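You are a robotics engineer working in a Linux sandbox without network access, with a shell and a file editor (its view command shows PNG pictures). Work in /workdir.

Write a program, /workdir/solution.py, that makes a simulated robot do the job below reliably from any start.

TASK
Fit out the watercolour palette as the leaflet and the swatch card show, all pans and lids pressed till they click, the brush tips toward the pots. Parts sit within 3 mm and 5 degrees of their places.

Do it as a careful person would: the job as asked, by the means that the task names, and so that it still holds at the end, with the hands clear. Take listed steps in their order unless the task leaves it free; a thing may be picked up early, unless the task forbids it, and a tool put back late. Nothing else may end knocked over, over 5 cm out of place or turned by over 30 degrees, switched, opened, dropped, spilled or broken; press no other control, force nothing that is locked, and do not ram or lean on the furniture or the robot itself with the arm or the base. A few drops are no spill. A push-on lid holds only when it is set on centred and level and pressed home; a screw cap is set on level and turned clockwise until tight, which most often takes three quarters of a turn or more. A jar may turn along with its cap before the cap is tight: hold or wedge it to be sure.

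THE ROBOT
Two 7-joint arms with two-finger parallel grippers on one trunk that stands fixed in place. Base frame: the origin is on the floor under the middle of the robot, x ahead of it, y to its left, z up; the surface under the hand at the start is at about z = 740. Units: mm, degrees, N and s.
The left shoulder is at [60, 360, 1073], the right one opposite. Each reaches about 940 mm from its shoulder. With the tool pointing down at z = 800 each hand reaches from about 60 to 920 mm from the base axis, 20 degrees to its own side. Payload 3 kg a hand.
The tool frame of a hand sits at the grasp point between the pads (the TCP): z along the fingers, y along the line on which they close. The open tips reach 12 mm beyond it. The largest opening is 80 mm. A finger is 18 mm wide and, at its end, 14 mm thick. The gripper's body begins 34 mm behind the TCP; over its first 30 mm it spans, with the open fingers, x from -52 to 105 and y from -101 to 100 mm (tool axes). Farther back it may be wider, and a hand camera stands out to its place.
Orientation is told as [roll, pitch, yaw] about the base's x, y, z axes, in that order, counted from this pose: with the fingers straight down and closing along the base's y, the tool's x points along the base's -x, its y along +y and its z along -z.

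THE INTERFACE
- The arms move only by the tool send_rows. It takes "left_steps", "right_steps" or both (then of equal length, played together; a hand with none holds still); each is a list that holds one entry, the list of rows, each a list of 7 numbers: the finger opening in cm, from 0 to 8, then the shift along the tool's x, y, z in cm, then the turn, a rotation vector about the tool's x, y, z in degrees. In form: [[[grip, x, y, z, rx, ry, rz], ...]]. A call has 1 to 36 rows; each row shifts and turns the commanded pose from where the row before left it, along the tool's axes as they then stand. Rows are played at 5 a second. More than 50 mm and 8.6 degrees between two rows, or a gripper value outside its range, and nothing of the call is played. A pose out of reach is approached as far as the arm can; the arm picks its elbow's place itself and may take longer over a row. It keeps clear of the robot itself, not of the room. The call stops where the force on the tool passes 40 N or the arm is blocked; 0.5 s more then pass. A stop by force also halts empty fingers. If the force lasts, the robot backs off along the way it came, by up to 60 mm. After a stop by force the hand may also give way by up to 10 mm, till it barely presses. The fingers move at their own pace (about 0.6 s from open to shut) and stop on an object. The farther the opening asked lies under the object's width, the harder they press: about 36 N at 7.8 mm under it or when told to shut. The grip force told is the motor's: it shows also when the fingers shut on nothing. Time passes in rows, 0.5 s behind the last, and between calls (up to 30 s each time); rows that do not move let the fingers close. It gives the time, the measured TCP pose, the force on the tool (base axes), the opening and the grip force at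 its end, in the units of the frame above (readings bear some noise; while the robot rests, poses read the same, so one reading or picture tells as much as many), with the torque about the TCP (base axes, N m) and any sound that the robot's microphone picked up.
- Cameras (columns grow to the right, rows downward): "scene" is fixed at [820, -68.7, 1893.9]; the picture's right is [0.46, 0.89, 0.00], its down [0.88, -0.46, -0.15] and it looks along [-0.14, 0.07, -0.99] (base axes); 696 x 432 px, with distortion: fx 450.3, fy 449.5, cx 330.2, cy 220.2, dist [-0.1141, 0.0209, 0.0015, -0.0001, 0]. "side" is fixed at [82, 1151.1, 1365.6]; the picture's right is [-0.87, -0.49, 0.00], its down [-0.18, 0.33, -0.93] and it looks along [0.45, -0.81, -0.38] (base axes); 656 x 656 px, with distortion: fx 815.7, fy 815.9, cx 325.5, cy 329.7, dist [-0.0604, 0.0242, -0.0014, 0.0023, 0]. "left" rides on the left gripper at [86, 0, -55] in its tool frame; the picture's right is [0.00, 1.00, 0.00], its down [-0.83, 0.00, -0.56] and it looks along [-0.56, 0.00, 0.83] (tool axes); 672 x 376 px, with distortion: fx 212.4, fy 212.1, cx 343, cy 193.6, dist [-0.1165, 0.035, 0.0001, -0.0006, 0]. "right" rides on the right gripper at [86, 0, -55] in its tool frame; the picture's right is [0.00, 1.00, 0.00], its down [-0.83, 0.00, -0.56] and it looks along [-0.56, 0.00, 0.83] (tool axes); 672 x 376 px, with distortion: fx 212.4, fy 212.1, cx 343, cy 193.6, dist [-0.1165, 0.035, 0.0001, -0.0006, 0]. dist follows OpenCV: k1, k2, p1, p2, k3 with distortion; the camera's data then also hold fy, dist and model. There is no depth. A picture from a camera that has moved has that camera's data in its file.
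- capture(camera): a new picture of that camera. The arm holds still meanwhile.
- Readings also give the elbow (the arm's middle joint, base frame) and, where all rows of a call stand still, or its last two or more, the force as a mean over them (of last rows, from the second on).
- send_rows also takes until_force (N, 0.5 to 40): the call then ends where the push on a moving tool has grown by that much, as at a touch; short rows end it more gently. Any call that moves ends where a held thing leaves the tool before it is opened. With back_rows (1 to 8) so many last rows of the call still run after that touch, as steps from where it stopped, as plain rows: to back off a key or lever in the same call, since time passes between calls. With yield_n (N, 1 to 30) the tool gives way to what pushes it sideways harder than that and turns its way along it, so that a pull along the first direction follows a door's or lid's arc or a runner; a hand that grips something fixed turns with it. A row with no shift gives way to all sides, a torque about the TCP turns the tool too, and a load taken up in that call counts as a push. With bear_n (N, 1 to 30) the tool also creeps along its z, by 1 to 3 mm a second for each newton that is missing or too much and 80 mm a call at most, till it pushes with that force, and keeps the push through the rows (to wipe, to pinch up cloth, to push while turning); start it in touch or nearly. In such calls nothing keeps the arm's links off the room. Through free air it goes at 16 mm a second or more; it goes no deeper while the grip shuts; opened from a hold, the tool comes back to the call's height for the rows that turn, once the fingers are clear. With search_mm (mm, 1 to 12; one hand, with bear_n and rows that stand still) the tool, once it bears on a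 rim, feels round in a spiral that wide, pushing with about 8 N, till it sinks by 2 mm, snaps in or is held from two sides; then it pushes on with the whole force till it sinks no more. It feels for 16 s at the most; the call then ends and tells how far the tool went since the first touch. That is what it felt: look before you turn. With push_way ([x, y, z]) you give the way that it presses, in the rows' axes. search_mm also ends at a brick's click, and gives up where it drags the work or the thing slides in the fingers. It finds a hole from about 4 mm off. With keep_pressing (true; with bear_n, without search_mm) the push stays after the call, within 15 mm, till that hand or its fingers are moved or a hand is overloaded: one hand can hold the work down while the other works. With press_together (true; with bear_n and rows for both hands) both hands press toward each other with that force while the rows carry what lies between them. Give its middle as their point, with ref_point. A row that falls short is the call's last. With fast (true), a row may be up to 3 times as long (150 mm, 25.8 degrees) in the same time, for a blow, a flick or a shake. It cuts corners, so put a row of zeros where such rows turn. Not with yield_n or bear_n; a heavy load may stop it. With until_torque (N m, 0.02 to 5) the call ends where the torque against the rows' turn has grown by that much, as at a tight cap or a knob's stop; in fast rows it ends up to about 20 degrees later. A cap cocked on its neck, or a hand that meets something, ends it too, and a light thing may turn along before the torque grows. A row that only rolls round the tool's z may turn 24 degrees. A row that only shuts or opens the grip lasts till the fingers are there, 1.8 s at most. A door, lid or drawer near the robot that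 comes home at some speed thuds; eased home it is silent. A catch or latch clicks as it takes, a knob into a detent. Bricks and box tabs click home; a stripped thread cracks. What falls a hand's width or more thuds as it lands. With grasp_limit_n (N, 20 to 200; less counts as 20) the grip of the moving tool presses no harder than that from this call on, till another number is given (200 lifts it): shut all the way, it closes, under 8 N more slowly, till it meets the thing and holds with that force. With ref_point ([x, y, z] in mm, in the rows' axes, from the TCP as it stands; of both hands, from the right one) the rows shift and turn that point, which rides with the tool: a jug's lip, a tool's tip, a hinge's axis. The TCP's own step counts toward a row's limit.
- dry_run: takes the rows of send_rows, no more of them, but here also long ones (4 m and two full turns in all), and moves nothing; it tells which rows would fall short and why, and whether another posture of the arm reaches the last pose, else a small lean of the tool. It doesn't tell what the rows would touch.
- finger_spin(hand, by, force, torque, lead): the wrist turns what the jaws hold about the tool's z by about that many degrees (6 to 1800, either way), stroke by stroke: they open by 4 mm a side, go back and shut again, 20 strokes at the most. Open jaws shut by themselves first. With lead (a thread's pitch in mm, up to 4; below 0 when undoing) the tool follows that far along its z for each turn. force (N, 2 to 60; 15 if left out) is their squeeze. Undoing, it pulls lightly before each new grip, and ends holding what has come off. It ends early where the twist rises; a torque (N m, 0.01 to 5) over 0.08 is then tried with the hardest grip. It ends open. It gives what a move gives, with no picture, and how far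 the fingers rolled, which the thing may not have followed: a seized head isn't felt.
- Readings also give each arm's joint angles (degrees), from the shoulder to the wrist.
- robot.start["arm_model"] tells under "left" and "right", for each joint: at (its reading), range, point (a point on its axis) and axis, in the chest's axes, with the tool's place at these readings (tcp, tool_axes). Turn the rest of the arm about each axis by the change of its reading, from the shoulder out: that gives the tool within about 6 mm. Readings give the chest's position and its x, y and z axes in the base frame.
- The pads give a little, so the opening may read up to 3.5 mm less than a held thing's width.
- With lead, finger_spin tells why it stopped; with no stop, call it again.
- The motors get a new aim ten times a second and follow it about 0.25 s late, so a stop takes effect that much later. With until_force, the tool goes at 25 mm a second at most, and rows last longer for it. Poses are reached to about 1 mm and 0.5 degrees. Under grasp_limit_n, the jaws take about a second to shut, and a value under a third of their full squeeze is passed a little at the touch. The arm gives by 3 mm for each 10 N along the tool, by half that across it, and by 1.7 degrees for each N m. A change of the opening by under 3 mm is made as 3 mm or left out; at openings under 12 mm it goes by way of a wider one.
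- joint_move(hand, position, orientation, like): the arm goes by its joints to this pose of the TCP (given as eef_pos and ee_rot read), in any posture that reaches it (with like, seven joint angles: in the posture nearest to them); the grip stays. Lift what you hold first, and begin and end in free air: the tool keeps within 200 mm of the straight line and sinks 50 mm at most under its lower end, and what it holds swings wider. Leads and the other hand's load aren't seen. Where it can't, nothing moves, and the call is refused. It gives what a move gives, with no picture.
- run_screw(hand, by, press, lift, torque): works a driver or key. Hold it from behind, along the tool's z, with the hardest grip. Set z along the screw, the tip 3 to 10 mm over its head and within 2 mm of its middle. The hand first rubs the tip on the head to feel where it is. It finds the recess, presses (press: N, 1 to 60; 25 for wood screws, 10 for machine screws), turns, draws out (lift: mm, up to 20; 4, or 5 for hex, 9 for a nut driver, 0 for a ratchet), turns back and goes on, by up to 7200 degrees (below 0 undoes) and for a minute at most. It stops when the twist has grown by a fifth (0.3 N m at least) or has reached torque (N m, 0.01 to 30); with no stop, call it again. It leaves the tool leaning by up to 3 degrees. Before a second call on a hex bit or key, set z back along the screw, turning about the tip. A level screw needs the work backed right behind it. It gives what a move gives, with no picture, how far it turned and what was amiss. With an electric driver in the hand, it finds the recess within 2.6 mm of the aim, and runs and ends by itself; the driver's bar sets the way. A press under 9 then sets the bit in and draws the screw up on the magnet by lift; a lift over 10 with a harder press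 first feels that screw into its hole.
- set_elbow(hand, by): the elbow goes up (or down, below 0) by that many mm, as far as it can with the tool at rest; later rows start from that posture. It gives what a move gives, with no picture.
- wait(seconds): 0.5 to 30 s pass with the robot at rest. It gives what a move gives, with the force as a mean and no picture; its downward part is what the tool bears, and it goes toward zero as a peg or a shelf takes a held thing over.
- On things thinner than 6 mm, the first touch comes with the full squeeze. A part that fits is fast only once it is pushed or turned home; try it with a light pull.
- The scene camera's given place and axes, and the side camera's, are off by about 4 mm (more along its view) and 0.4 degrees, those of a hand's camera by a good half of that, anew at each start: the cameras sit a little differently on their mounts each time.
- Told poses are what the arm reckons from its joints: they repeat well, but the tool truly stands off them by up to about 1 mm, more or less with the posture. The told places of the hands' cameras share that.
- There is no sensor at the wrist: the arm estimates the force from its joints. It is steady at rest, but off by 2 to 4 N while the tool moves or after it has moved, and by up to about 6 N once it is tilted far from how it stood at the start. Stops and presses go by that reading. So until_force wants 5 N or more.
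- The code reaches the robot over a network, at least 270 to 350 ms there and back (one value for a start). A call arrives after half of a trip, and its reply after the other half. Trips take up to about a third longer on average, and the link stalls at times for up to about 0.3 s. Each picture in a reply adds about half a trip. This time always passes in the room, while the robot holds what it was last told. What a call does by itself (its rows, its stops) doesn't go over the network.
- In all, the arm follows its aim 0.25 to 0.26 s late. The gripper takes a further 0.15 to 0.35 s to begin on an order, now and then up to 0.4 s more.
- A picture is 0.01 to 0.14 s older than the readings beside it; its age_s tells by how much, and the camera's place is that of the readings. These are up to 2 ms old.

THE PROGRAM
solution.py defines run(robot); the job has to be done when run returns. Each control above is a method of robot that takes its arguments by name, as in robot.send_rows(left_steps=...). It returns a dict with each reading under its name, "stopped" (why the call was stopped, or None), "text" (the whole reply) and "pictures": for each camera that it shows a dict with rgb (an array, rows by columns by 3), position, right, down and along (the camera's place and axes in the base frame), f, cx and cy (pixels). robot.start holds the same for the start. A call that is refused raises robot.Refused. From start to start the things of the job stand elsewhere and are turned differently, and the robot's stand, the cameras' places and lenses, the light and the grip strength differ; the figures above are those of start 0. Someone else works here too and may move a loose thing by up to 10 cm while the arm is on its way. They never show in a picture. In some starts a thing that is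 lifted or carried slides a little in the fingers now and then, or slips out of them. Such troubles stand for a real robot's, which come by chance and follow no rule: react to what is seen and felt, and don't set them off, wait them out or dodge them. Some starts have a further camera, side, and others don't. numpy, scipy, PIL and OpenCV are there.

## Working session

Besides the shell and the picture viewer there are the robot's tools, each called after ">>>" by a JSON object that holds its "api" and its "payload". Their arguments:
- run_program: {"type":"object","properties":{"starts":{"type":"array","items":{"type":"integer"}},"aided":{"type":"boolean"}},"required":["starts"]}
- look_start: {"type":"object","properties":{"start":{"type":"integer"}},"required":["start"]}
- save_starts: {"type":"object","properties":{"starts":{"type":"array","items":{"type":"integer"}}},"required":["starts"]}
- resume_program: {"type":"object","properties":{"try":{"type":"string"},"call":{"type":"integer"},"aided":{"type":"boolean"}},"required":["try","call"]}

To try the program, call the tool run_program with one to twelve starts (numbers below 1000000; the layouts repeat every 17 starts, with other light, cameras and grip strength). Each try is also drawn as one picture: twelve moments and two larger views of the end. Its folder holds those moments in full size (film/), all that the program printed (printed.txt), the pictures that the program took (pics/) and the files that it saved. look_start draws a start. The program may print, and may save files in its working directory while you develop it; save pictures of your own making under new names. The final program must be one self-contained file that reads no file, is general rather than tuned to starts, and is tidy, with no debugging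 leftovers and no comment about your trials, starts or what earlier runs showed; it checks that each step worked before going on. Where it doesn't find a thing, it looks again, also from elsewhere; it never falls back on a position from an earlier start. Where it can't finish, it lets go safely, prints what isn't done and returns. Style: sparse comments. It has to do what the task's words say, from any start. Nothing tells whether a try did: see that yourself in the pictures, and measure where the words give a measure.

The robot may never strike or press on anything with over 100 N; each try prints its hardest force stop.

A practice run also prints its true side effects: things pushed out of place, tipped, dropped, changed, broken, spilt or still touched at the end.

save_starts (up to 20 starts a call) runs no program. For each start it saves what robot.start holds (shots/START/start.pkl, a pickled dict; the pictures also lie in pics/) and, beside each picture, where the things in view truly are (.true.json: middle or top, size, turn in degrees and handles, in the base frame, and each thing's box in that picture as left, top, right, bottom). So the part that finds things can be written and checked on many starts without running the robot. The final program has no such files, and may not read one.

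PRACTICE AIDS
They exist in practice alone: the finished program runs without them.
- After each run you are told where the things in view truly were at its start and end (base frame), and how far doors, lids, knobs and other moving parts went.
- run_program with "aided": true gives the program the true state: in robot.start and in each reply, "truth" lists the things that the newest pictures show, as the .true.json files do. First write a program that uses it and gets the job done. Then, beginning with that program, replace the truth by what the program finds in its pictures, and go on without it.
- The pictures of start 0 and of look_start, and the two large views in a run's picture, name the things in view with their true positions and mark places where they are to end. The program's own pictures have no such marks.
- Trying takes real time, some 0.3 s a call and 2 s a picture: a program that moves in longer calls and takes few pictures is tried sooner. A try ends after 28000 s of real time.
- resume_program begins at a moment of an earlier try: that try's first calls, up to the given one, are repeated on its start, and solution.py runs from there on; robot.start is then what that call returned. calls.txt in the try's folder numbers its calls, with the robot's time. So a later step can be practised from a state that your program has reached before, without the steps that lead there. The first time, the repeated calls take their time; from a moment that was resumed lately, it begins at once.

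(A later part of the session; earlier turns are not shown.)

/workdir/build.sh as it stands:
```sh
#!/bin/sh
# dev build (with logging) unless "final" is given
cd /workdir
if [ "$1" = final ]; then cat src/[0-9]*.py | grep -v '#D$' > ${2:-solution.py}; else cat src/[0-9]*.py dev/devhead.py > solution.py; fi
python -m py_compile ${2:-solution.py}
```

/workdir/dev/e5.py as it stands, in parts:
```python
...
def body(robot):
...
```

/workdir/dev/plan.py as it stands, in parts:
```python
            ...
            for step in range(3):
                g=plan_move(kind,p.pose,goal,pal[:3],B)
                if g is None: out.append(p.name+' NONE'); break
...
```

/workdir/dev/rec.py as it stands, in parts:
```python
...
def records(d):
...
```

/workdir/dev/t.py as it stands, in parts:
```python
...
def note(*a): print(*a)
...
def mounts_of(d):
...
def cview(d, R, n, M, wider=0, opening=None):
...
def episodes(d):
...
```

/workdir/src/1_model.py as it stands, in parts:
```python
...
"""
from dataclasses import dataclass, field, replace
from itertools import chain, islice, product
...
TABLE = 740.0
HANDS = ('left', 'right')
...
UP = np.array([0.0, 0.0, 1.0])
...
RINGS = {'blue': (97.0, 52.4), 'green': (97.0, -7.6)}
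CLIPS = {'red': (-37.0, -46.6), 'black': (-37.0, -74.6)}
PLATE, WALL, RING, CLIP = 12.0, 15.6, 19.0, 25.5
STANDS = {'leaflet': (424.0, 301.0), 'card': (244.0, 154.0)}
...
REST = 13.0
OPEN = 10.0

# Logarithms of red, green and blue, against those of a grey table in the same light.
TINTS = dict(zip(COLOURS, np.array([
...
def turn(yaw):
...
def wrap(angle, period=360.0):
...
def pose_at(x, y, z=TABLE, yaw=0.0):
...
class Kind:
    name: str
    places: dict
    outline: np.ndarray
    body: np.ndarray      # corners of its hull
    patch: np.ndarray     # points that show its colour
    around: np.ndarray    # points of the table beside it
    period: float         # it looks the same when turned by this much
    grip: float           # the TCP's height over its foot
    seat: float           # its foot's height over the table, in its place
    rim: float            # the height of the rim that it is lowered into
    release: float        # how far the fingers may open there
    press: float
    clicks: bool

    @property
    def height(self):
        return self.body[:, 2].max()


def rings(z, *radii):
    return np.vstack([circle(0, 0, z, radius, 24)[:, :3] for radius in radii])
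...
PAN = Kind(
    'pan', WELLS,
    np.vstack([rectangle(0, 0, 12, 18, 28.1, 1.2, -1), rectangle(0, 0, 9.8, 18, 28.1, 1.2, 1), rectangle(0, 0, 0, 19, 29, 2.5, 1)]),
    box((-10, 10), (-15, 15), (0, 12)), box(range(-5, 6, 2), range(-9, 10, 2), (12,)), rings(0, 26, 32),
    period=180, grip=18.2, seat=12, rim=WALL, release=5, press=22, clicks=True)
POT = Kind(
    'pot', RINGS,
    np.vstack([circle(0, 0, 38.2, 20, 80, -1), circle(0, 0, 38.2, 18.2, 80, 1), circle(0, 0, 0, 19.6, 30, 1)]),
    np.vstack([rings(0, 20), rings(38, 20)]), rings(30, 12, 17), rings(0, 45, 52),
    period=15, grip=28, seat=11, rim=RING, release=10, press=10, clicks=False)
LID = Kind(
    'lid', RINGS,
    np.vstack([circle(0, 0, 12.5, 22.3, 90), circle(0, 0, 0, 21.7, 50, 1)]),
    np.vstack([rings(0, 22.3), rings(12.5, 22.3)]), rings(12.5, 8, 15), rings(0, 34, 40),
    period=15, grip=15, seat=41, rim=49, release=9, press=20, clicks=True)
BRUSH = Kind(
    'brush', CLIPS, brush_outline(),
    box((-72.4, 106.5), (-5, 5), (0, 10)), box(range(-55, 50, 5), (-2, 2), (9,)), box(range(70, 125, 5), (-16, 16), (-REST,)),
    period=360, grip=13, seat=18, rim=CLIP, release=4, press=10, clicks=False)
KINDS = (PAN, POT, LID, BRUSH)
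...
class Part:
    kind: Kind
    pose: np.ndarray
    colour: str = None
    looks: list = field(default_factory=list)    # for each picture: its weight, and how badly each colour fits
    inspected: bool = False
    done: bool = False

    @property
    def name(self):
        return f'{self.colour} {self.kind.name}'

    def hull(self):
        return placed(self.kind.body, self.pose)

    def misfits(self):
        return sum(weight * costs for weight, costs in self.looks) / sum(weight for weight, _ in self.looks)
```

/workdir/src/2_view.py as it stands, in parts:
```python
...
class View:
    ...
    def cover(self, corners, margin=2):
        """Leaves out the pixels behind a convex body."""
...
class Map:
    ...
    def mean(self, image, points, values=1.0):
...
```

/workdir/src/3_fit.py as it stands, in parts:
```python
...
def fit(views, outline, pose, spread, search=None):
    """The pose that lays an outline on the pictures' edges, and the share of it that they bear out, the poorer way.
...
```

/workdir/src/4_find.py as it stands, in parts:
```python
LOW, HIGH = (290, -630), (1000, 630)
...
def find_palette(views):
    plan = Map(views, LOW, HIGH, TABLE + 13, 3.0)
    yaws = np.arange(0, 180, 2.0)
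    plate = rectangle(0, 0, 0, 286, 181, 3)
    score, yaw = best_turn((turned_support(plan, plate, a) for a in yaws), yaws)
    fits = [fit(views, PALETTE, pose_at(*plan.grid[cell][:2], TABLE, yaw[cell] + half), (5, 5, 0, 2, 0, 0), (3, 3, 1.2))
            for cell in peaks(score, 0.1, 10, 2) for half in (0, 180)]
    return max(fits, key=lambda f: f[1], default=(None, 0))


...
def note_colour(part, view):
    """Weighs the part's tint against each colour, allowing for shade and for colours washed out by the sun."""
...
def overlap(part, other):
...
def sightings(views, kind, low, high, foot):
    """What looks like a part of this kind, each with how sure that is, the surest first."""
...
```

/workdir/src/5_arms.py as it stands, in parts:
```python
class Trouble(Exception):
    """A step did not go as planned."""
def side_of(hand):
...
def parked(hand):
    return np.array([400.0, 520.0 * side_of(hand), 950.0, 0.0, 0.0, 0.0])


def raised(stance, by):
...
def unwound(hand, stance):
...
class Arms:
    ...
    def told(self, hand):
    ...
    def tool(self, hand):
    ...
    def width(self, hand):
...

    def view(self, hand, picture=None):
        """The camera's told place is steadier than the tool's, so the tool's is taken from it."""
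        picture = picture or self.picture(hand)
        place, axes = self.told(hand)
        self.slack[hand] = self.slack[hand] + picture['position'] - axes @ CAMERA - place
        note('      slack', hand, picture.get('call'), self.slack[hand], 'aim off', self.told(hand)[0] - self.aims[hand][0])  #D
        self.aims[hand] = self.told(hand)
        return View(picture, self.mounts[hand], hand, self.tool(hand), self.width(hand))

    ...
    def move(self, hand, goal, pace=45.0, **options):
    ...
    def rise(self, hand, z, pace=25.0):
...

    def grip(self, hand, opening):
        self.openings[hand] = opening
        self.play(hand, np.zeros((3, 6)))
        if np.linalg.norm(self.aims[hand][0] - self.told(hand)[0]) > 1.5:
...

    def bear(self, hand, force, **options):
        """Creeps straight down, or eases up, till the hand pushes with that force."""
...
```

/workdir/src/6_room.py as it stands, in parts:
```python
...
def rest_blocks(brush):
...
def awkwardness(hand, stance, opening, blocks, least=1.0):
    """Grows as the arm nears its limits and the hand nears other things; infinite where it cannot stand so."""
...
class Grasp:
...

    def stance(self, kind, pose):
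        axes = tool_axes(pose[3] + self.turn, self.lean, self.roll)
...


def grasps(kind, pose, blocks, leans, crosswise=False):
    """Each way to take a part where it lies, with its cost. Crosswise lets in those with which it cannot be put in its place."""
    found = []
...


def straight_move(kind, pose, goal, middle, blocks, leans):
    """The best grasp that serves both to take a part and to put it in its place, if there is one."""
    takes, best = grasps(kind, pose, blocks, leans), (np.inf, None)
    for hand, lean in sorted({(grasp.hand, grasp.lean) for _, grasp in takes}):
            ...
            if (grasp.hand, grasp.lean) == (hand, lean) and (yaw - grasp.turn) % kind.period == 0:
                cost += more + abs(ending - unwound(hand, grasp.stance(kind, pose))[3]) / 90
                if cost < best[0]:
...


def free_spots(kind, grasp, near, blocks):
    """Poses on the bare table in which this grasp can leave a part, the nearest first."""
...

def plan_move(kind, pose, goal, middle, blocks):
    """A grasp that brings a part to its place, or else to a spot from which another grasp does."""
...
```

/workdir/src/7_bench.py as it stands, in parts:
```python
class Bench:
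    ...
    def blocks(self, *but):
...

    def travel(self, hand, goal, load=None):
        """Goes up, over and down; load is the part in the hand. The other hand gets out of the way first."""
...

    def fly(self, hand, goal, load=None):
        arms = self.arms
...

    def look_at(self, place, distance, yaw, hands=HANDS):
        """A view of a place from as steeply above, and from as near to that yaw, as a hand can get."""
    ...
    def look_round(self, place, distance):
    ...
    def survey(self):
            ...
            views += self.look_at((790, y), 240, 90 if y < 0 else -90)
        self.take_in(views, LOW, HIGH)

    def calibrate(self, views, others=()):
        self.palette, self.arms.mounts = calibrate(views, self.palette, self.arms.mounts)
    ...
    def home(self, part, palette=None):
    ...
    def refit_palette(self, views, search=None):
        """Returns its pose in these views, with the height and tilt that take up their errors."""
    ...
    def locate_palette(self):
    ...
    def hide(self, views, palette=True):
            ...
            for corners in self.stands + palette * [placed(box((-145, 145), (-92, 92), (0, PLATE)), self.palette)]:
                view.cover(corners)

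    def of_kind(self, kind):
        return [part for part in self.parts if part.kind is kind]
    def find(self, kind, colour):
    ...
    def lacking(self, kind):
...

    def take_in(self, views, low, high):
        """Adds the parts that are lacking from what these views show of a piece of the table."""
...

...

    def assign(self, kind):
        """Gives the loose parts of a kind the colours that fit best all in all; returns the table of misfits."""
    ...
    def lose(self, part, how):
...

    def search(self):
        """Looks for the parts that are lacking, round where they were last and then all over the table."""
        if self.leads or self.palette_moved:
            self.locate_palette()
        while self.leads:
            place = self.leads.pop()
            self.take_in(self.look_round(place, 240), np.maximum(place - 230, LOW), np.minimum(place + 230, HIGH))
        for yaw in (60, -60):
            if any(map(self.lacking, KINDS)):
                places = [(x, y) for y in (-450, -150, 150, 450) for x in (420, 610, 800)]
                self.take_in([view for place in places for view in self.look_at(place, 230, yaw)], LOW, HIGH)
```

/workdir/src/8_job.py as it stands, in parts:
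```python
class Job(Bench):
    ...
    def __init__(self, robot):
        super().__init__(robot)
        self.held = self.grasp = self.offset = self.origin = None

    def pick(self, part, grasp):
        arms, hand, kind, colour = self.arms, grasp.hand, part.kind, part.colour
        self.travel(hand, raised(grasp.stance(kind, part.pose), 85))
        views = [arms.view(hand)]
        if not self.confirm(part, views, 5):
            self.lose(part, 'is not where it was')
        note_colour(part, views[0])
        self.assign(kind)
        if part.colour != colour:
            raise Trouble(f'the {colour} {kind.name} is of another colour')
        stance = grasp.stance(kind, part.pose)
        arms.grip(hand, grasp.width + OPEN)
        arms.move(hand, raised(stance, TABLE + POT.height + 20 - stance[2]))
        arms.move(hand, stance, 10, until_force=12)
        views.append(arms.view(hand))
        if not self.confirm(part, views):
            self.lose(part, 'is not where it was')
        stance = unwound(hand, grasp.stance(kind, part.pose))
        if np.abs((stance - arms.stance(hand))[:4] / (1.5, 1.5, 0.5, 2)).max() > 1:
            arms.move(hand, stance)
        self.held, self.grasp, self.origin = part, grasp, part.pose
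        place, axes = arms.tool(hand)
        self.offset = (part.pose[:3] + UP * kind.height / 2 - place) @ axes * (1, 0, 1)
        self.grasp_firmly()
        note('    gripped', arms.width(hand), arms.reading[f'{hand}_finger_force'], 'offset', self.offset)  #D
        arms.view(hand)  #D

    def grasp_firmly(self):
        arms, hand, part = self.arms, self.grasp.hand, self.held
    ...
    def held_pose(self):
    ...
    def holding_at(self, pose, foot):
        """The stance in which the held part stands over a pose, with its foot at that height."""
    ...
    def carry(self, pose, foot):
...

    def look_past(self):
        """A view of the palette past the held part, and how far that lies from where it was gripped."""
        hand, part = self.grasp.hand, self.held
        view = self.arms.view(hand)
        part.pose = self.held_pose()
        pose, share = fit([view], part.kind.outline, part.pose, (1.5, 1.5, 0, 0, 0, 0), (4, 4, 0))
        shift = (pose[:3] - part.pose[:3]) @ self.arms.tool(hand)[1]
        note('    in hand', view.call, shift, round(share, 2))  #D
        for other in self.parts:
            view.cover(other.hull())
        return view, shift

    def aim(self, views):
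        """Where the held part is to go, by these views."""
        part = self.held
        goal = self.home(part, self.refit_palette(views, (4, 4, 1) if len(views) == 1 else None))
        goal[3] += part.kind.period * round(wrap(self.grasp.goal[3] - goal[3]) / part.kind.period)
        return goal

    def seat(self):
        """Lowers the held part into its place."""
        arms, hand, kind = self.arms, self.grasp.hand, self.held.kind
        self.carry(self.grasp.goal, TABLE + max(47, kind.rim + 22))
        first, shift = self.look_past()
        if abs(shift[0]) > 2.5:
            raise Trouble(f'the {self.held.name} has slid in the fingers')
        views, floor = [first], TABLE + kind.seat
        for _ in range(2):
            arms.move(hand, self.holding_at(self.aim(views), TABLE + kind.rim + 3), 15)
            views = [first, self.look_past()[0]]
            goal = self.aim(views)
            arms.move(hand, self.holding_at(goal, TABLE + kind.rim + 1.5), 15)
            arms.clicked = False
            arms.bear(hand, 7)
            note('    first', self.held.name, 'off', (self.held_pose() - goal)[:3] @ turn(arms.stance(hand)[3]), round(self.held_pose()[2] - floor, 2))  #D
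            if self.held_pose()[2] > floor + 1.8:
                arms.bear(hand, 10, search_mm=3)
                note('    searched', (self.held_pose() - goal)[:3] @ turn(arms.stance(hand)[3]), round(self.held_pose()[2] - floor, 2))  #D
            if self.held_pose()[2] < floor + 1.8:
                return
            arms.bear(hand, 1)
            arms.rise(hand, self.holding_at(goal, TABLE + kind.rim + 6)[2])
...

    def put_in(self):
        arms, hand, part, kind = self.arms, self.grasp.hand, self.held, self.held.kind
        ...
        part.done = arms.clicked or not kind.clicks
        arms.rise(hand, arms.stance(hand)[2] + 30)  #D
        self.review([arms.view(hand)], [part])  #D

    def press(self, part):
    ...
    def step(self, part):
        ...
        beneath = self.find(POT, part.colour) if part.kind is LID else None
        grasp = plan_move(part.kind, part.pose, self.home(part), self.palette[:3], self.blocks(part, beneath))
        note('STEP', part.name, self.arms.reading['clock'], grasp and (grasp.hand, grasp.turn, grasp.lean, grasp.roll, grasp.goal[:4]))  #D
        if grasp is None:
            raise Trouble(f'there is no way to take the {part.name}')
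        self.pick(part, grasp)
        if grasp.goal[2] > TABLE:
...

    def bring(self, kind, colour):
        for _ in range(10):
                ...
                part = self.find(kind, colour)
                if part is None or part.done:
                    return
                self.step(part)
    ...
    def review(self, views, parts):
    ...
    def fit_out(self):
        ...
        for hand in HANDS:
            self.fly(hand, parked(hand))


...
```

```bash
cd /workdir; grep -A2 'bear 1 ' runs/011_start0/log.txt | grep move | sed 's/.*miss//' | head -8 | tr '\n' ';'; cat > dev/ed.py <<'E'
def sub(f,a,b):
    f=[x for x in __import__('glob').glob(f'/workdir/src/{f}_*.py')][0]
    s=open(f).read(); assert s.count(a)==1,(f,a,s.count(a)); open(f,'w').write(s.replace(a,b))
def between(f,a,b,new):
    f=[x for x in __import__('glob').glob(f'/workdir/src/{f}_*.py')][0]
    s=open(f).read(); assert s.count(a)==1,(f,a,s.count(a)); i=s.index(a); j=s.index(b,i+1) if b else len(s); open(f,'w').write(s[:i]+new+s[j:])
E
python - <<'E'
exec(open('/workdir/dev/ed.py').read())
sub(1,"PLATE, WALL, RING, CLIP = 12.0, 15.6, 19.0, 25.5","PLATE, WALL, RING, CLIP = 11.0, 14.6, 18.0, 25.5")
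sub(1,"CLIPS = {'red': (-37.0, -46.6), 'black': (-37.0, -74.6)}","CLIPS = {'red': (-37.3, -46.6), 'black': (-37.3, -74.6)}")
sub(1,"rim=49, release=9","rim=49.2, release=9")
sub(1,"""    inspected: bool = False
""","""    barred: list = field(default_factory=list)   # grasps that have failed where it lies
    inspected: bool = False
""")
sub(1,"""    def hull(self):""","""    @property
    def astray(self):
        \"\"\"It lies on top of something, and need not lie level.\"\"\"
        return self.pose[2] not in (TABLE, TABLE + REST)

    def hull(self):""")
sub(5,"return np.array([400.0, 520.0 * side_of(hand), 950.0, 0.0, 0.0, 0.0])","return np.array([600.0, 540.0 * side_of(hand), 920.0, 0.0, 0.0, 0.0])")
sub(5,"def view(self, hand, picture=None):","def view(self, hand, picture=None, wider=0.0):")
sub(5,"self.tool(hand), self.width(hand))","self.tool(hand), self.width(hand) + wider)")
sub(5,"""    def grip(self, hand, opening):""","""    def twisted(self, hand):
        \"\"\"The upper arm creeps round over many moves, and would end at the shoulder's limits.\"\"\"
        return abs(self.reading[f'{hand}_joint angles'][2]) > 45

    def straighten(self, hand):
        \"\"\"For a parked arm.\"\"\"
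        like = [18 * side_of(hand), 15, 0, 123, 0, 42, 18 * side_of(hand)]
        try:
            self.reading = self.robot.joint_move(hand=hand, position=parked(hand)[:3].tolist(), orientation=[0, 0, 0], like=like)
        except self.robot.Refused as refusal:
            print(f'the {hand} arm stays as it is: {refusal}')
        note('straightened', hand, self.reading[f'{hand}_joint angles'])  #D
        self.aims[hand] = self.told(hand)

    def grip(self, hand, opening):""")
# planner
between(6,"def grasps(","def straight_move",'''def grasps(part, blocks, leans, crosswise=False):
    """Each way to take a part where it lies, with its cost. Crosswise lets in those with which it cannot be put in its place."""
    kind, found = part.kind, []
    turns = range(0, 360, 15 if kind in (POT, LID) else 90 if crosswise and kind is PAN else 180)
    for hand, turned, lean, roll in product(HANDS, turns, leans, (0, 8, -8, 16, -16) if kind is BRUSH else (0,)):
        grasp = Grasp(hand, turned, lean, roll, 2 * kind.body[:, 0 if kind is PAN and turned % 180 else 1].max())
        cost = awkwardness(hand, grasp.stance(kind, part.pose), grasp.width + OPEN, blocks) + (abs(lean) + abs(roll)) / 3
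        if cost < np.inf and not any(grasp.resembles(other) for other in part.barred):
            found.append((cost, grasp))
    return sorted(found, key=lambda f: f[0])


''')
sub(6,"""    def stance(self, kind, pose):""","""    def resembles(self, other):
        return (self.hand, self.lean, self.roll) == (other.hand, other.lean, other.roll) and abs(wrap(self.turn - other.turn)) < 40

    def stance(self, kind, pose):""")
sub(6,"def straight_move(kind, pose, goal, middle, blocks, leans):","def straight_move(part, goal, middle, blocks, leans):")
sub(6,"    takes, best = grasps(kind, pose, blocks, leans), (np.inf, None)","    kind, takes, best = part.kind, grasps(part, blocks, leans), (np.inf, None)")
sub(6,"unwound(hand, grasp.stance(kind, pose))[3]) / 90","unwound(hand, grasp.stance(kind, part.pose))[3]) / 90")
between(6,"def plan_move(",None,'''def plan_move(part, goal, middle, blocks):
    """A grasp that brings a part to its place, or else to a spot from which another grasp does."""
    for leans in ((0, 10, -10, 20) if part.kind is BRUSH else (0,), (10, 20)):
        grasp = None if part.astray else straight_move(part, goal, middle, blocks, leans)
        if grasp:
            return grasp
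        halfway = np.array([*(part.pose[:3] + goal[:3]) / 2, part.pose[3]])
        for _, grasp in grasps(part, blocks, (0, 10, 20, -10, -20, -35), crosswise=True)[:4]:
            for spot in islice(free_spots(part.kind, grasp, halfway, blocks), 150):
                if straight_move(Part(part.kind, spot), goal, middle, blocks, leans):
                    return replace(grasp, goal=spot)
    return None

''')
# bench
between(7,"    def travel(","    def fly(",'''    def park(self, hand):
        self.fly(hand, parked(hand))
        if self.arms.twisted(hand):
            self.arms.straighten(hand)

    def travel(self, hand, goal, load=None):
        """Goes up, over and down; load is the part in the hand. The other hand gets out of the way first."""
        for each in HANDS:
            if np.linalg.norm(self.arms.stance(each) - parked(each)) > 20 if each != hand else self.arms.twisted(hand) and not load:
                self.park(each)
        self.fly(hand, goal, load)

''')
sub(7,"""        self.fly(hand, parked(hand))
        scene""","""        self.park(hand)
        scene""")
sub(7,"""        self.take_in(views, LOW, HIGH)

    def calibrate""","""        self.take_in(self.hide(views), LOW, HIGH)
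        self.note_rest()
        self.search_all()

    def calibrate""")
sub(7,"""                view.cover(corners)
""","""                view.cover(corners)
        return views
""")
between(7,"    def take_in(","    def assign(",'''    def take_in(self, views, low, high, feet=(0,)):
        """Adds the parts that are lacking from what these views show, with their feet so high over a piece of the table."""
        for least in (0.85, 0.3):
            for kind in filter(self.lacking, (BRUSH, POT, LID, PAN)):
                heights = TABLE + np.array([*feet, REST] if kind is BRUSH else feet)
                found = [f for z in heights for f in sightings(self.beside(views, z), kind, low, high, z) if f[0] > least]
                for sureness, part in sorted(found, key=lambda f: -f[0])[:15]:
                    if self.lacking(kind) and not self.clashes(part):
                        note('  seen', kind.name, part.pose[:4], round(float(sureness), 2), part.dbg, self.lacking(kind))  #D
                        if sureness > 0.85 and not part.astray or self.inspect(part) and not self.clashes(part):
                            self.parts.append(part)
                self.assign(kind)

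    def clashes(self, part):
        return any(overlap(part, other) > 20 and other.hull()[:, 2].max() > part.pose[2] + 9 for other in self.parts)

    def beside(self, views, foot, part=None):
        """The views without the known parts that stand higher than that foot."""
        return [view.without([other.hull() for other in self.parts if other is not part and other.hull()[:, 2].max() > foot + 9]) for view in views]

    def note_rest(self):
        brushes = [part.pose for part in self.of_kind(BRUSH) if part.pose[2] > TABLE]
        for pose in brushes + [np.array([*np.mean(brushes, 0)[:3], *brushes[0][3:]])] if brushes else ():
            self.fixtures += rest_blocks(pose)

    def confirm(self, part, views, search):
        """Fits a part anew; tells whether the pictures bear it out."""
        turning = 0 if part.kind in (POT, LID) else 4
        views = self.beside(views, part.pose[2], part)
        loose = part.astray and len(views) > 1
        pose, share = fit(views, part.kind.outline, part.pose, (2, 2, 4 * loose, turning, 8 * loose, 8 * loose), (search, search, turning))
        note('    confirm', part.name, [v.call for v in views], pose, 'moved', (pose - part.pose)[:4], round(share, 2))  #D
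        if share < 0.3:
            return False
        part.pose = pose
        for view in views:
            note_colour(part, view)
        return True

    def inspect(self, part):
        """Two close looks from different sides."""
        part.inspected = True
        views = self.look_round(part.pose, 150)
        return bool(views) and self.confirm(part, views, 4)

''')
between(7,"    def search(",None,'''    def search(self):
        """Looks for the parts that are lacking: round where they were last, on the palette, and all over the table."""
        if self.leads or self.palette_moved:
            self.locate_palette()
        for place in self.leads:
            self.take_in(self.hide(self.look_round(place, 240)), np.maximum(place - 230, LOW), np.minimum(place + 230, HIGH))
            if any(map(self.lacking, KINDS)) and np.linalg.norm(place - self.palette[:2]) < 300:
                self.take_in(self.look_round(self.palette, 200), self.palette[:2] - 190, self.palette[:2] + 190, (11.5, 17, 23))
        if self.leads:
            self.search_all()
        self.leads = []

    def search_all(self):
        for yaw in (60, -60):
            if any(map(self.lacking, KINDS)):
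                places = [(x, y) for y in (-450, -150, 150, 450) for x in (420, 610, 800)]
                self.take_in(self.hide([view for place in places for view in self.look_at(place, 230, yaw)]), LOW, HIGH)

''')
sub(2,"""    def pick(self""","""    def without(self, hulls):
        view = copy(self)
        view.free = self.free.copy()
        for hull in hulls:
            view.cover(hull)
        return view

    def pick(self""")
sub(1,"from dataclasses import","from copy import copy\nfrom dataclasses import")
# job
between(8,"    def pick(","    def grasp_firmly(",'''    def pick(self, part, grasp):
        arms, hand, kind, colour = self.arms, grasp.hand, part.kind, part.colour
        part.barred.append(grasp)
        self.travel(hand, raised(grasp.stance(kind, part.pose), 85))
        if not self.confirm(part, [arms.view(hand)], 5):
            self.lose(part, 'is not where it was')
        self.assign(kind)
        if part.colour != colour:
            part.barred.clear()
            raise Trouble(f'the {colour} {kind.name} is of another colour')
        stance = unwound(hand, grasp.stance(kind, part.pose))
        arms.grip(hand, grasp.width + OPEN)
        arms.move(hand, raised(stance, max(TABLE + POT.height + 20 - stance[2], 30)))
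        arms.move(hand, stance, 10, until_force=12)
        if np.abs((stance - arms.stance(hand))[:4] / (1.5, 1.5, 0.7, 2)).max() > 1:
            arms.move(hand, stance)
        part.barred.clear()
        self.held, self.grasp, self.sights = part, grasp, 0
        self.origin = None if part.astray else part.pose
        place, axes = arms.tool(hand)
        self.offset = (part.pose[:3] + UP * kind.height / 2 - place) @ axes * (1, 0, 1)
        self.grasp_firmly()
        note('    gripped', arms.width(hand), arms.reading[f'{hand}_finger_force'], 'offset', self.offset)  #D
        if grasp.goal[2] > TABLE:
            self.look_past()

''')
sub(8,"self.held = self.grasp = self.offset = self.origin = None","self.held = self.grasp = self.offset = self.origin = None\n        self.sights = 0")
between(8,"    def look_past(","    def put_in(",'''    def look_past(self):
        """A view past the held part. It also tells where that lies in the hand, and how far it has slid down."""
        hand, part = self.grasp.hand, self.held
        view = self.arms.view(hand, wider=8)
        part.pose, axes = self.held_pose(), self.arms.tool(hand)[1]
        pose, share = fit([view], part.kind.outline, part.pose, (1.5, 1.5, 0, 0, 0, 0), (5, 5, 0))
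        shift = (pose[:3] - part.pose[:3]) @ axes
        note('    in hand', view.call, shift, round(share, 2))  #D
        if share > 0.25 and abs(shift[1]) < 1.5:
            if self.sights and shift[0] > 1.3 and part.kind is not BRUSH:
                ray = view.origin - part.pose[:3] - UP * part.kind.height
                self.offset -= axes[2] * shift[0] * ray[2] / np.linalg.norm(ray[:2])
                note('    SLID', self.offset)  #D
            else:
                self.sights += 1
                self.offset += shift / self.sights
        part.pose = self.held_pose()
        return view.without([other.hull() for other in self.parts if other.kind is not POT or part.kind is not LID])

    def aim(self, views):
        """Where the held part is to go, by these views. A lid goes by its pot, which has some play in the ring."""
        part = self.held
        goal = self.home(part, self.refit_palette(views, (4, 4, 1) if len(views) == 1 else None))
        goal[3] += part.kind.period * round(wrap(self.grasp.goal[3] - goal[3]) / part.kind.period)
        if part.kind is LID:
            pot, share = fit(views, POT.outline[POT.outline[:, 2] > 0], goal - np.eye(6)[2] * (LID.seat - POT.seat), (0.7, 0.7, 0, 0, 0, 0))
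            note('    pot', (pot - goal)[:2] @ turn(self.arms.stance(self.grasp.hand)[3])[:2, :2], round(share, 2))  #D
            if share > 0.25:
                goal[:2] = pot[:2]
        return goal

    def seat(self):
        """Lowers the held part into its place."""
        arms, hand, kind = self.arms, self.grasp.hand, self.held.kind
        self.carry(self.grasp.goal, TABLE + max(47, kind.rim + 25))
        views, floor = [self.look_past()], TABLE + kind.seat
        lowest_miss = floor + 0.65 * (kind.rim - kind.seat)
        for _ in range(3):
            arms.move(hand, self.holding_at(self.aim(views), TABLE + kind.rim + (12 if kind is LID else 5)), 15)
            views = [views[0], self.look_past()]
            goal = self.aim(views)
            arms.move(hand, self.holding_at(goal, TABLE + kind.rim + 1.5), 15)
            arms.clicked = False
            arms.bear(hand, 7)
            note('    first', self.held.name, 'off', (self.held_pose() - goal)[:3] @ turn(arms.stance(hand)[3]), round(self.held_pose()[2] - floor, 2))  #D
            if self.held_pose()[2] > lowest_miss and not arms.clicked:
                arms.bear(hand, 10, search_mm=3)
                note('    searched', (self.held_pose() - goal)[:3] @ turn(arms.stance(hand)[3]), round(self.held_pose()[2] - floor, 2))  #D
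            if self.held_pose()[2] < lowest_miss or arms.clicked:
                return
            arms.bear(hand, EASED)
            arms.rise(hand, self.holding_at(goal, TABLE + kind.rim + 12)[2])
        raise Trouble(f'the {self.held.name} does not go in')

''')
s=open('/workdir/src/8_job.py').read().replace('arms.bear(hand, 1)','arms.bear(hand, EASED)'); open('/workdir/src/8_job.py','w').write(s)
sub(1,"OPEN = 10.0\n","OPEN = 10.0\nEASED = 4.0\n")
sub(8,"""        grasp = plan_move(part.kind, part.pose, self.home(part), self.palette[:3], self.blocks(part, beneath))
""","""        grasp = plan_move(part, self.home(part), self.palette[:3], self.blocks(part, beneath))
""")
sub(8,"""        if grasp is None:
""","""        if grasp is None:
            part.barred.clear()
""")
sub(8,"""                if part is None or part.done:
""","""                if part is None or part.done or kind is LID and not self.is_done(POT, colour):
""")
sub(8,"""    def bring(self""","""    def is_done(self, kind, colour):
        return any(part.done and part.colour == colour for part in self.of_kind(kind))

    def bring(self""")
sub(8,"""            self.fly(hand, parked(hand))""","""            self.park(hand)""")
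sub(8,"""        arms.rise(hand, arms.stance(hand)[2] + 30)  #D
        self.review([arms.view(hand)], [part])  #D
""","""        if kind is BRUSH: arms.rise(hand, arms.stance(hand)[2] + 30); self.review([arms.view(hand)], [part])  #D
""")
sub(4,"TABLE + 13, 3.0","TABLE + PLATE + 1, 3.0")
E
sed -i 's/g=plan_move(kind,p.pose,goal,pal\[:3\],B)/g=plan_move(p,goal,pal[:3],B)/; s/if k==.brush.: P\[:3\]=placed((-17,0,13),P)/if k=="brush": P[:3]=placed((-17,0,13),P); P[2]=753/' dev/plan.py; ./build.sh; python dev/plan.py | grep -c NONE
cat > /tmp/a.py <<'E'
exec(open('/workdir/dev/t.py').read())
for d in ('runs/011_start0','runs/011_start5'):
  R=records(d); M=mounts_of(d)
  for e in episodes(d)[:20]:
    if not e['looks'] or e['g'][1]: continue
    k=e['kind']; s=''
    for n in [e['post']]+e['looks'][:2]:
        v=cview(d,R,n,M,8); p,A=v.tool
        yaw=np.degrees(np.arctan2(-A[1,0],-A[0,0]))
        pose=pose_at(*(p+A@e['offset']-UP*k.height/2),yaw-e['g'][0])
        q,sh=fit([v],k.outline,pose,(1.5,1.5,0,0,0,0),(5,5,0))
        s+=' | %5.2f %5.2f %.2f'%(*((q-pose)[:3]@A)[:2],sh)
    print('%-12s'%e['name'],e['hand'][0],s)
d='runs/011_start0'; R=records(d); M=mounts_of(d)
vs=[cview(d,R,c,M) for c in (52,54)]; brown=Part(PAN,pose_at(411.25,-13.75,740,172.7))
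for V in (vs,[v.without([brown.hull()]) for v in vs]): print(fit(V,PAN.outline,pose_at(432.6,-16.5,740,172.9),(2,2,0,4,0,0),(4,4,4)))
E
python /tmp/a.py
```

```text
 [-0.9  -0.7  -1.59] [-0.4 -0.2 -0. ]; [ 0.1  -0.67 -1.2 ] [-0.06 -0.24  0.4 ]; [-0.9  -0.6  -2.13] [-0.1  0.3  0. ]; [-0.6  0.2 -1.2] [-0.07  0.2   0.  ]; [-0.4  -0.3  -1.64] [ 0.  -0.1  0. ]; [-0.57 -0.2  -1.3 ] [ 0.   -0.07  0.  ]; [-0.1   0.    0.98] [-0.1  0.  -0. ]; [-0.37 -0.1   0.9 ] [0.03 0.   0.  ];0
yellow pan   r  | -0.24  0.54 0.72 | -0.48  0.45 0.71 | -0.40  0.49 0.78
orange pan   r  | -0.68  0.38 0.82 | -0.60  0.31 0.57 | -0.74  0.26 0.79
red pan      r  | -0.06  0.52 0.75 | -0.01  0.46 0.71 | -0.15  0.40 0.78
pink pan     l  | -0.48  0.44 0.56 |  0.07 -0.20 0.34 | -4.37 -0.49 0.39
purple pan   l  | -0.03 -0.29 0.57 |  0.26 -0.29 0.57 |  0.08 -0.17 0.43
blue pan     l  | -0.66  0.22 0.68 | -0.34 -0.14 0.62 | -0.66 -0.06 0.54
teal pan     l  | -0.82 -0.19 0.34 | -0.27 -0.07 0.38 | -0.67 -0.15 0.35
green pan    r  | -0.58  0.16 0.70 | -0.37  0.32 0.61 | -0.62  0.17 0.61
beige pan    r  | -0.35  0.75 0.81 | -0.42  0.30 0.64 | -0.70  0.69 0.84
brown pan    r  | -0.33  0.46 0.71 | -0.31  0.55 0.62 | -0.26  0.03 0.49
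grey pan     r  | -0.07  0.52 0.63 |  0.28  0.47 0.58 |  0.05 -0.09 0.48
black pan    r  | -1.68 -0.17 0.59 | -1.46  0.53 0.53 | -1.61  0.10 0.62
blue pot     r  | -1.57  0.43 0.56 | -1.17  0.39 0.60 | -1.67  0.27 0.68
green pot    r  | -0.56  0.55 0.84 | -1.05  0.41 0.76 | -0.80  0.50 0.83
blue lid     r  | -0.04  0.35 0.70 |  0.07  0.42 0.69 | -0.02  0.13 0.67
green lid    r  | -0.72 -0.08 0.63 | -0.53  0.87 0.50 | -0.88  0.35 0.58
red brush    l  | -1.03 -0.17 0.55 | -1.17  0.27 0.51 | -0.96  0.07 0.49
yellow pan   r  | -0.61  0.26 0.65 | -0.94  0.21 0.66 | -0.90  0.17 0.70
orange pan   l  | -1.23  0.38 0.60 | -1.26 -0.43 0.39 | -1.22  0.03 0.46
red pan      r  |  0.48  0.37 0.71 |  0.25 -0.42 0.57 |  0.52  0.15 0.48
pink pan     r  | -0.48  0.50 0.69 | -0.38  0.26 0.41 | -0.46  0.46 0.54
purple pan   l  | -2.17  0.44 0.55 | -2.07  0.78 0.59 | -1.93  0.40 0.56
blue pan     r  | -1.00  0.02 0.68 | -1.19  0.09 0.73 | -1.15 -0.22 0.67
teal pan     l  | -1.65 -0.43 0.52 | -1.86  0.72 0.62 | -1.48  0.63 0.54
green pan    l  | -0.53  0.42 0.55 |  3.00  0.22 0.63
green pan    l  | -2.11 -0.21 0.51 | -1.81 -0.23 0.52 | -1.85  0.61 0.68
beige pan    r  | -1.22 -0.08 0.53 | -1.46  0.34 0.63 | -1.19  0.14 0.68
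brown pan    l  | -0.32  0.32 0.60 | -0.22 -0.14 0.49 | -0.35 -0.03 0.48
grey pan     l  | -1.62 -0.23 0.68 | -0.38  0.55 0.43 | -0.66 -0.31 0.39
black pan    r  | -0.86  0.22 0.57 | -0.82 -0.14 0.63 | -0.83  0.13 0.50
(array([428.41, -17.17, 740.  , 170.72,   0.  ,   0.  ]), np.float64(0.46004329406396277))
(array([437.04, -18.63, 740.  , 175.91,   0.  ,   0.  ]), np.float64(0.2082270175775391))
```

```bash
cd /workdir; python - <<'E'
exec(open('/workdir/dev/ed.py').read())
between(7,"    def beside(","    def note_rest(",'''    def beside(self, views, foot, *but):
        """The views without the known parts that stand higher than that foot."""
        hulls = [part.hull() for part in self.parts if part not in but]
        return [view.without([hull for hull in hulls if hull[:, 2].max() > foot + 9]) for view in views]

''')
between(8,"        if share > 0.25 and abs(shift[1])","    def seat(",'''        if share > 0.25 and abs(shift[1]) < 1.5:
            self.middles[hand].append(self.offset[1] + shift[1])
            self.offset[1] = np.mean(self.middles[hand])
            if part.kind is BRUSH or abs(shift[0]) < (1.4 if self.sights else 3):
                self.sights += 1
                self.offset[0] += shift[0] / self.sights
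            elif shift[0] > 0:
                ray = view.origin - part.pose[:3] - UP * part.kind.height
                self.offset -= axes[2] * shift[0] * ray[2] / np.linalg.norm(ray[:2])
                note('    SLID', self.offset)  #D
        part.pose = self.held_pose()
        return view.without([part.hull()])

    def aim(self, views):
        """Where the held part is to go, by these views. A lid goes by its pot, which has some play in the ring."""
        part = self.held
        goal = self.home(part, self.refit_palette(self.beside(views, TABLE, part), (4, 4, 1) if len(views) == 1 else None))
        goal[3] += part.kind.period * round(wrap(self.grasp.goal[3] - goal[3]) / part.kind.period)
        if part.kind is LID:
            views = self.beside(views, TABLE, part, self.find(POT, part.colour))
            pot, share = fit(views, POT.outline[POT.outline[:, 2] > 0], raised(goal, POT.seat - LID.seat), (0.7, 0.7, 0, 0, 0, 0))
            note('    pot', (pot - goal)[:2] @ turn(self.arms.stance(self.grasp.hand)[3])[:2, :2], round(share, 2))  #D
            if share > 0.25:
                goal[:2] = pot[:2]
        return goal

''')
sub(8,"        self.sights = 0\n","        self.sights, self.middles = 0, {hand: [0.0] for hand in HANDS}\n")
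E
./build.sh; cat > dev/sum.sh <<'E'
#!/bin/sh
# short summary of a run's log
python - "$@" <<'P'
import sys,re
for d in sys.argv[1:]:
    print('==',d); line=''
    for l in open(d+'/log.txt'):
        w=l.split()
        if l.startswith('STEP'):
            if line: print(line)
            line=' '.join(w[1:4])+' '+re.sub(r"[(']|array.*|, ",lambda m:' ' if m[0]==', ' else '',' '.join(w[4:])).replace('right','r').replace('left','l')
        elif l.startswith('    confirm'): line+=' c'+w[-1]
        elif l.startswith('    in hand'): line+=' h%.1f/%s'%(float(l.split('[')[1].split()[0]),w[-1])
        elif l.startswith('    first'): line+=' F'+re.sub(r'\s+',' ',l.split('off')[1].strip())
        elif l.startswith(('    searched','    pot','    SLID')): line+=' '+re.sub(r'\s+',' ',l.strip())
        elif l.startswith('    pressed'): line+=' P'+w[-2][0]+w[-1]
        elif 'heard: pop' in l or 'thud' in l: line+=' '+l.split('heard')[1][:14]
        elif l.startswith(('TROUBLE','straight','END')) or l.startswith('  seen') and line: line+='\n   '+l.strip()[:120]
        elif l.startswith('    review') and ('brush' in l or float(w[-1])<.5 and 'pot' not in l): line+='\n   '+l.strip()[:120]
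    print(line)
P
E
chmod +x dev/sum.sh
```

```text
(no output)
```

>>> {"api": "run_program", "payload": {"starts": [5,6]}}

```text
start 5: the program ran to its end; ended at 978 s after 511 calls; force stops 0; side effects: none; picture: runs/013_start5/film.png
truly, at the start (base frame, mm): watercolour palette middle [586.0, 40.0, 753.0], turned 166.0 degrees; water pot middle [816.0, -37.0, 759.0], turned 71.0 degrees; water pot middle [817.0, -171.0, 759.0], turned 53.0 degrees; watercolour brush middle [828.0, 286.0, 758.0], turned -88.0 degrees; watercolour brush middle [788.0, 285.0, 758.0], turned -88.0 degrees; watercolour pan middle [645.0, -244.0, 746.0], turned -24.0 degrees; watercolour pan middle [631.0, 211.0, 746.0], turned -170.0 degrees; watercolour pan middle [566.0, -341.0, 746.0], turned -153.0 degrees; watercolour pan middle [810.0, 41.0, 746.0], turned 109.0 degrees; watercolour pan middle [772.0, 423.0, 746.0], turned 114.0 degrees; watercolour pan middle [804.0, -333.0, 746.0], turned -20.0 degrees; watercolour pan middle [644.0, 319.0, 746.0], turned 79.0 degrees; watercolour pan middle [525.0, -136.0, 746.0], turned 102.0 degrees; watercolour pan middle [877.0, -282.0, 746.0], turned -64.0 degrees; watercolour pan middle [805.0, 137.0, 746.0], turned 50.0 degrees; watercolour pan middle [699.0, 251.0, 746.0], turned -85.0 degrees
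truly, at the end (base frame, mm): watercolour palette middle [584.0, 40.0, 753.0], turned 166.0 degrees; water pot middle [478.0, 13.0, 770.0], turned 76.0 degrees; water pot middle [492.0, 72.0, 770.0], turned 144.0 degrees; watercolour brush middle [614.0, 81.0, 763.0], turned 166.0 degrees; watercolour brush middle [621.0, 107.0, 763.0], turned 166.0 degrees; watercolour pan middle [684.0, -39.0, 757.0], turned -14.0 degrees; watercolour pan middle [658.0, -33.0, 757.0], turned 166.0 degrees; watercolour pan middle [632.0, -26.0, 757.0], turned 165.0 degrees; watercolour pan middle [605.0, -19.0, 757.0], turned -14.0 degrees; watercolour pan middle [579.0, -12.0, 757.0], turned 166.0 degrees; watercolour pan middle [553.0, -6.0, 757.0], turned -15.0 degrees; watercolour pan middle [697.0, 13.0, 757.0], turned 166.0 degrees; watercolour pan middle [671.0, 20.0, 757.0], turned 166.0 degrees; watercolour pan middle [645.0, 26.0, 757.0], turned -15.0 degrees; watercolour pan middle [619.0, 33.0, 757.0], turned -14.0 degrees; watercolour pan middle [593.0, 40.0, 757.0], turned -14.0 degrees
red pan: stopped in row 10 (right hand): the held thing left the tool; the commanded pose is now the measured one
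red pan: the red pan is not in the hand
END [] 18 977.9

start 6: the program ran to its end; ended at 1023 s after 532 calls; force stops 0; side effects: none; picture: runs/013_start6/film.png
truly, at the start (base frame, mm): watercolour palette middle [619.0, -5.0, 753.0], turned -176.0 degrees; water pot middle [865.0, -422.0, 759.0], turned -139.0 degrees; water pot middle [660.0, -176.0, 759.0], turned 24.0 degrees; watercolour brush middle [802.0, 270.0, 758.0], turned -95.0 degrees; watercolour brush middle [762.0, 273.0, 758.0], turned -95.0 degrees; watercolour pan middle [817.0, -551.0, 746.0], turned -59.0 degrees; watercolour pan middle [808.0, 108.0, 746.0], turned 0.0 degrees; watercolour pan middle [469.0, -245.0, 746.0], turned 89.0 degrees; watercolour pan middle [715.0, 190.0, 746.0], turned -177.0 degrees; watercolour pan middle [669.0, 144.0, 746.0], turned 58.0 degrees; watercolour pan middle [852.0, -327.0, 746.0], turned 179.0 degrees; watercolour pan middle [623.0, 305.0, 746.0], turned -84.0 degrees; watercolour pan middle [711.0, -351.0, 746.0], turned 68.0 degrees; watercolour pan middle [734.0, -462.0, 746.0], turned -61.0 degrees; watercolour pan middle [625.0, 207.0, 746.0], turned -168.0 degrees; watercolour pan middle [864.0, 230.0, 746.0], turned 0.0 degrees
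truly, at the end (base frame, mm): watercolour palette middle [615.0, -5.0, 753.0], turned -176.0 degrees; water pot middle [522.0, -64.0, 770.0], turned -120.0 degrees; water pot middle [518.0, -3.0, 770.0], turned 29.0 degrees; watercolour brush middle [629.0, 43.0, 763.0], turned -176.0 degrees; watercolour brush middle [628.0, 71.0, 763.0], turned -176.0 degrees; watercolour pan middle [734.0, -48.0, 757.0], turned 4.0 degrees; watercolour pan middle [707.0, -50.0, 757.0], turned 4.0 degrees; watercolour pan middle [681.0, -52.0, 757.0], turned 4.0 degrees; watercolour pan middle [654.0, -54.0, 757.0], turned -176.0 degrees; watercolour pan middle [627.0, -56.0, 757.0], turned 4.0 degrees; watercolour pan middle [600.0, -58.0, 757.0], turned -176.0 degrees; watercolour pan middle [731.0, 6.0, 757.0], turned 4.0 degrees; watercolour pan middle [704.0, 4.0, 757.0], turned 4.0 degrees; watercolour pan middle [677.0, 2.0, 757.0], turned 4.0 degrees; watercolour pan middle [650.0, 0.0, 757.0], turned -176.0 degrees; watercolour pan middle [623.0, -2.0, 757.0], turned 4.0 degrees
END [] 18 1022.9
```

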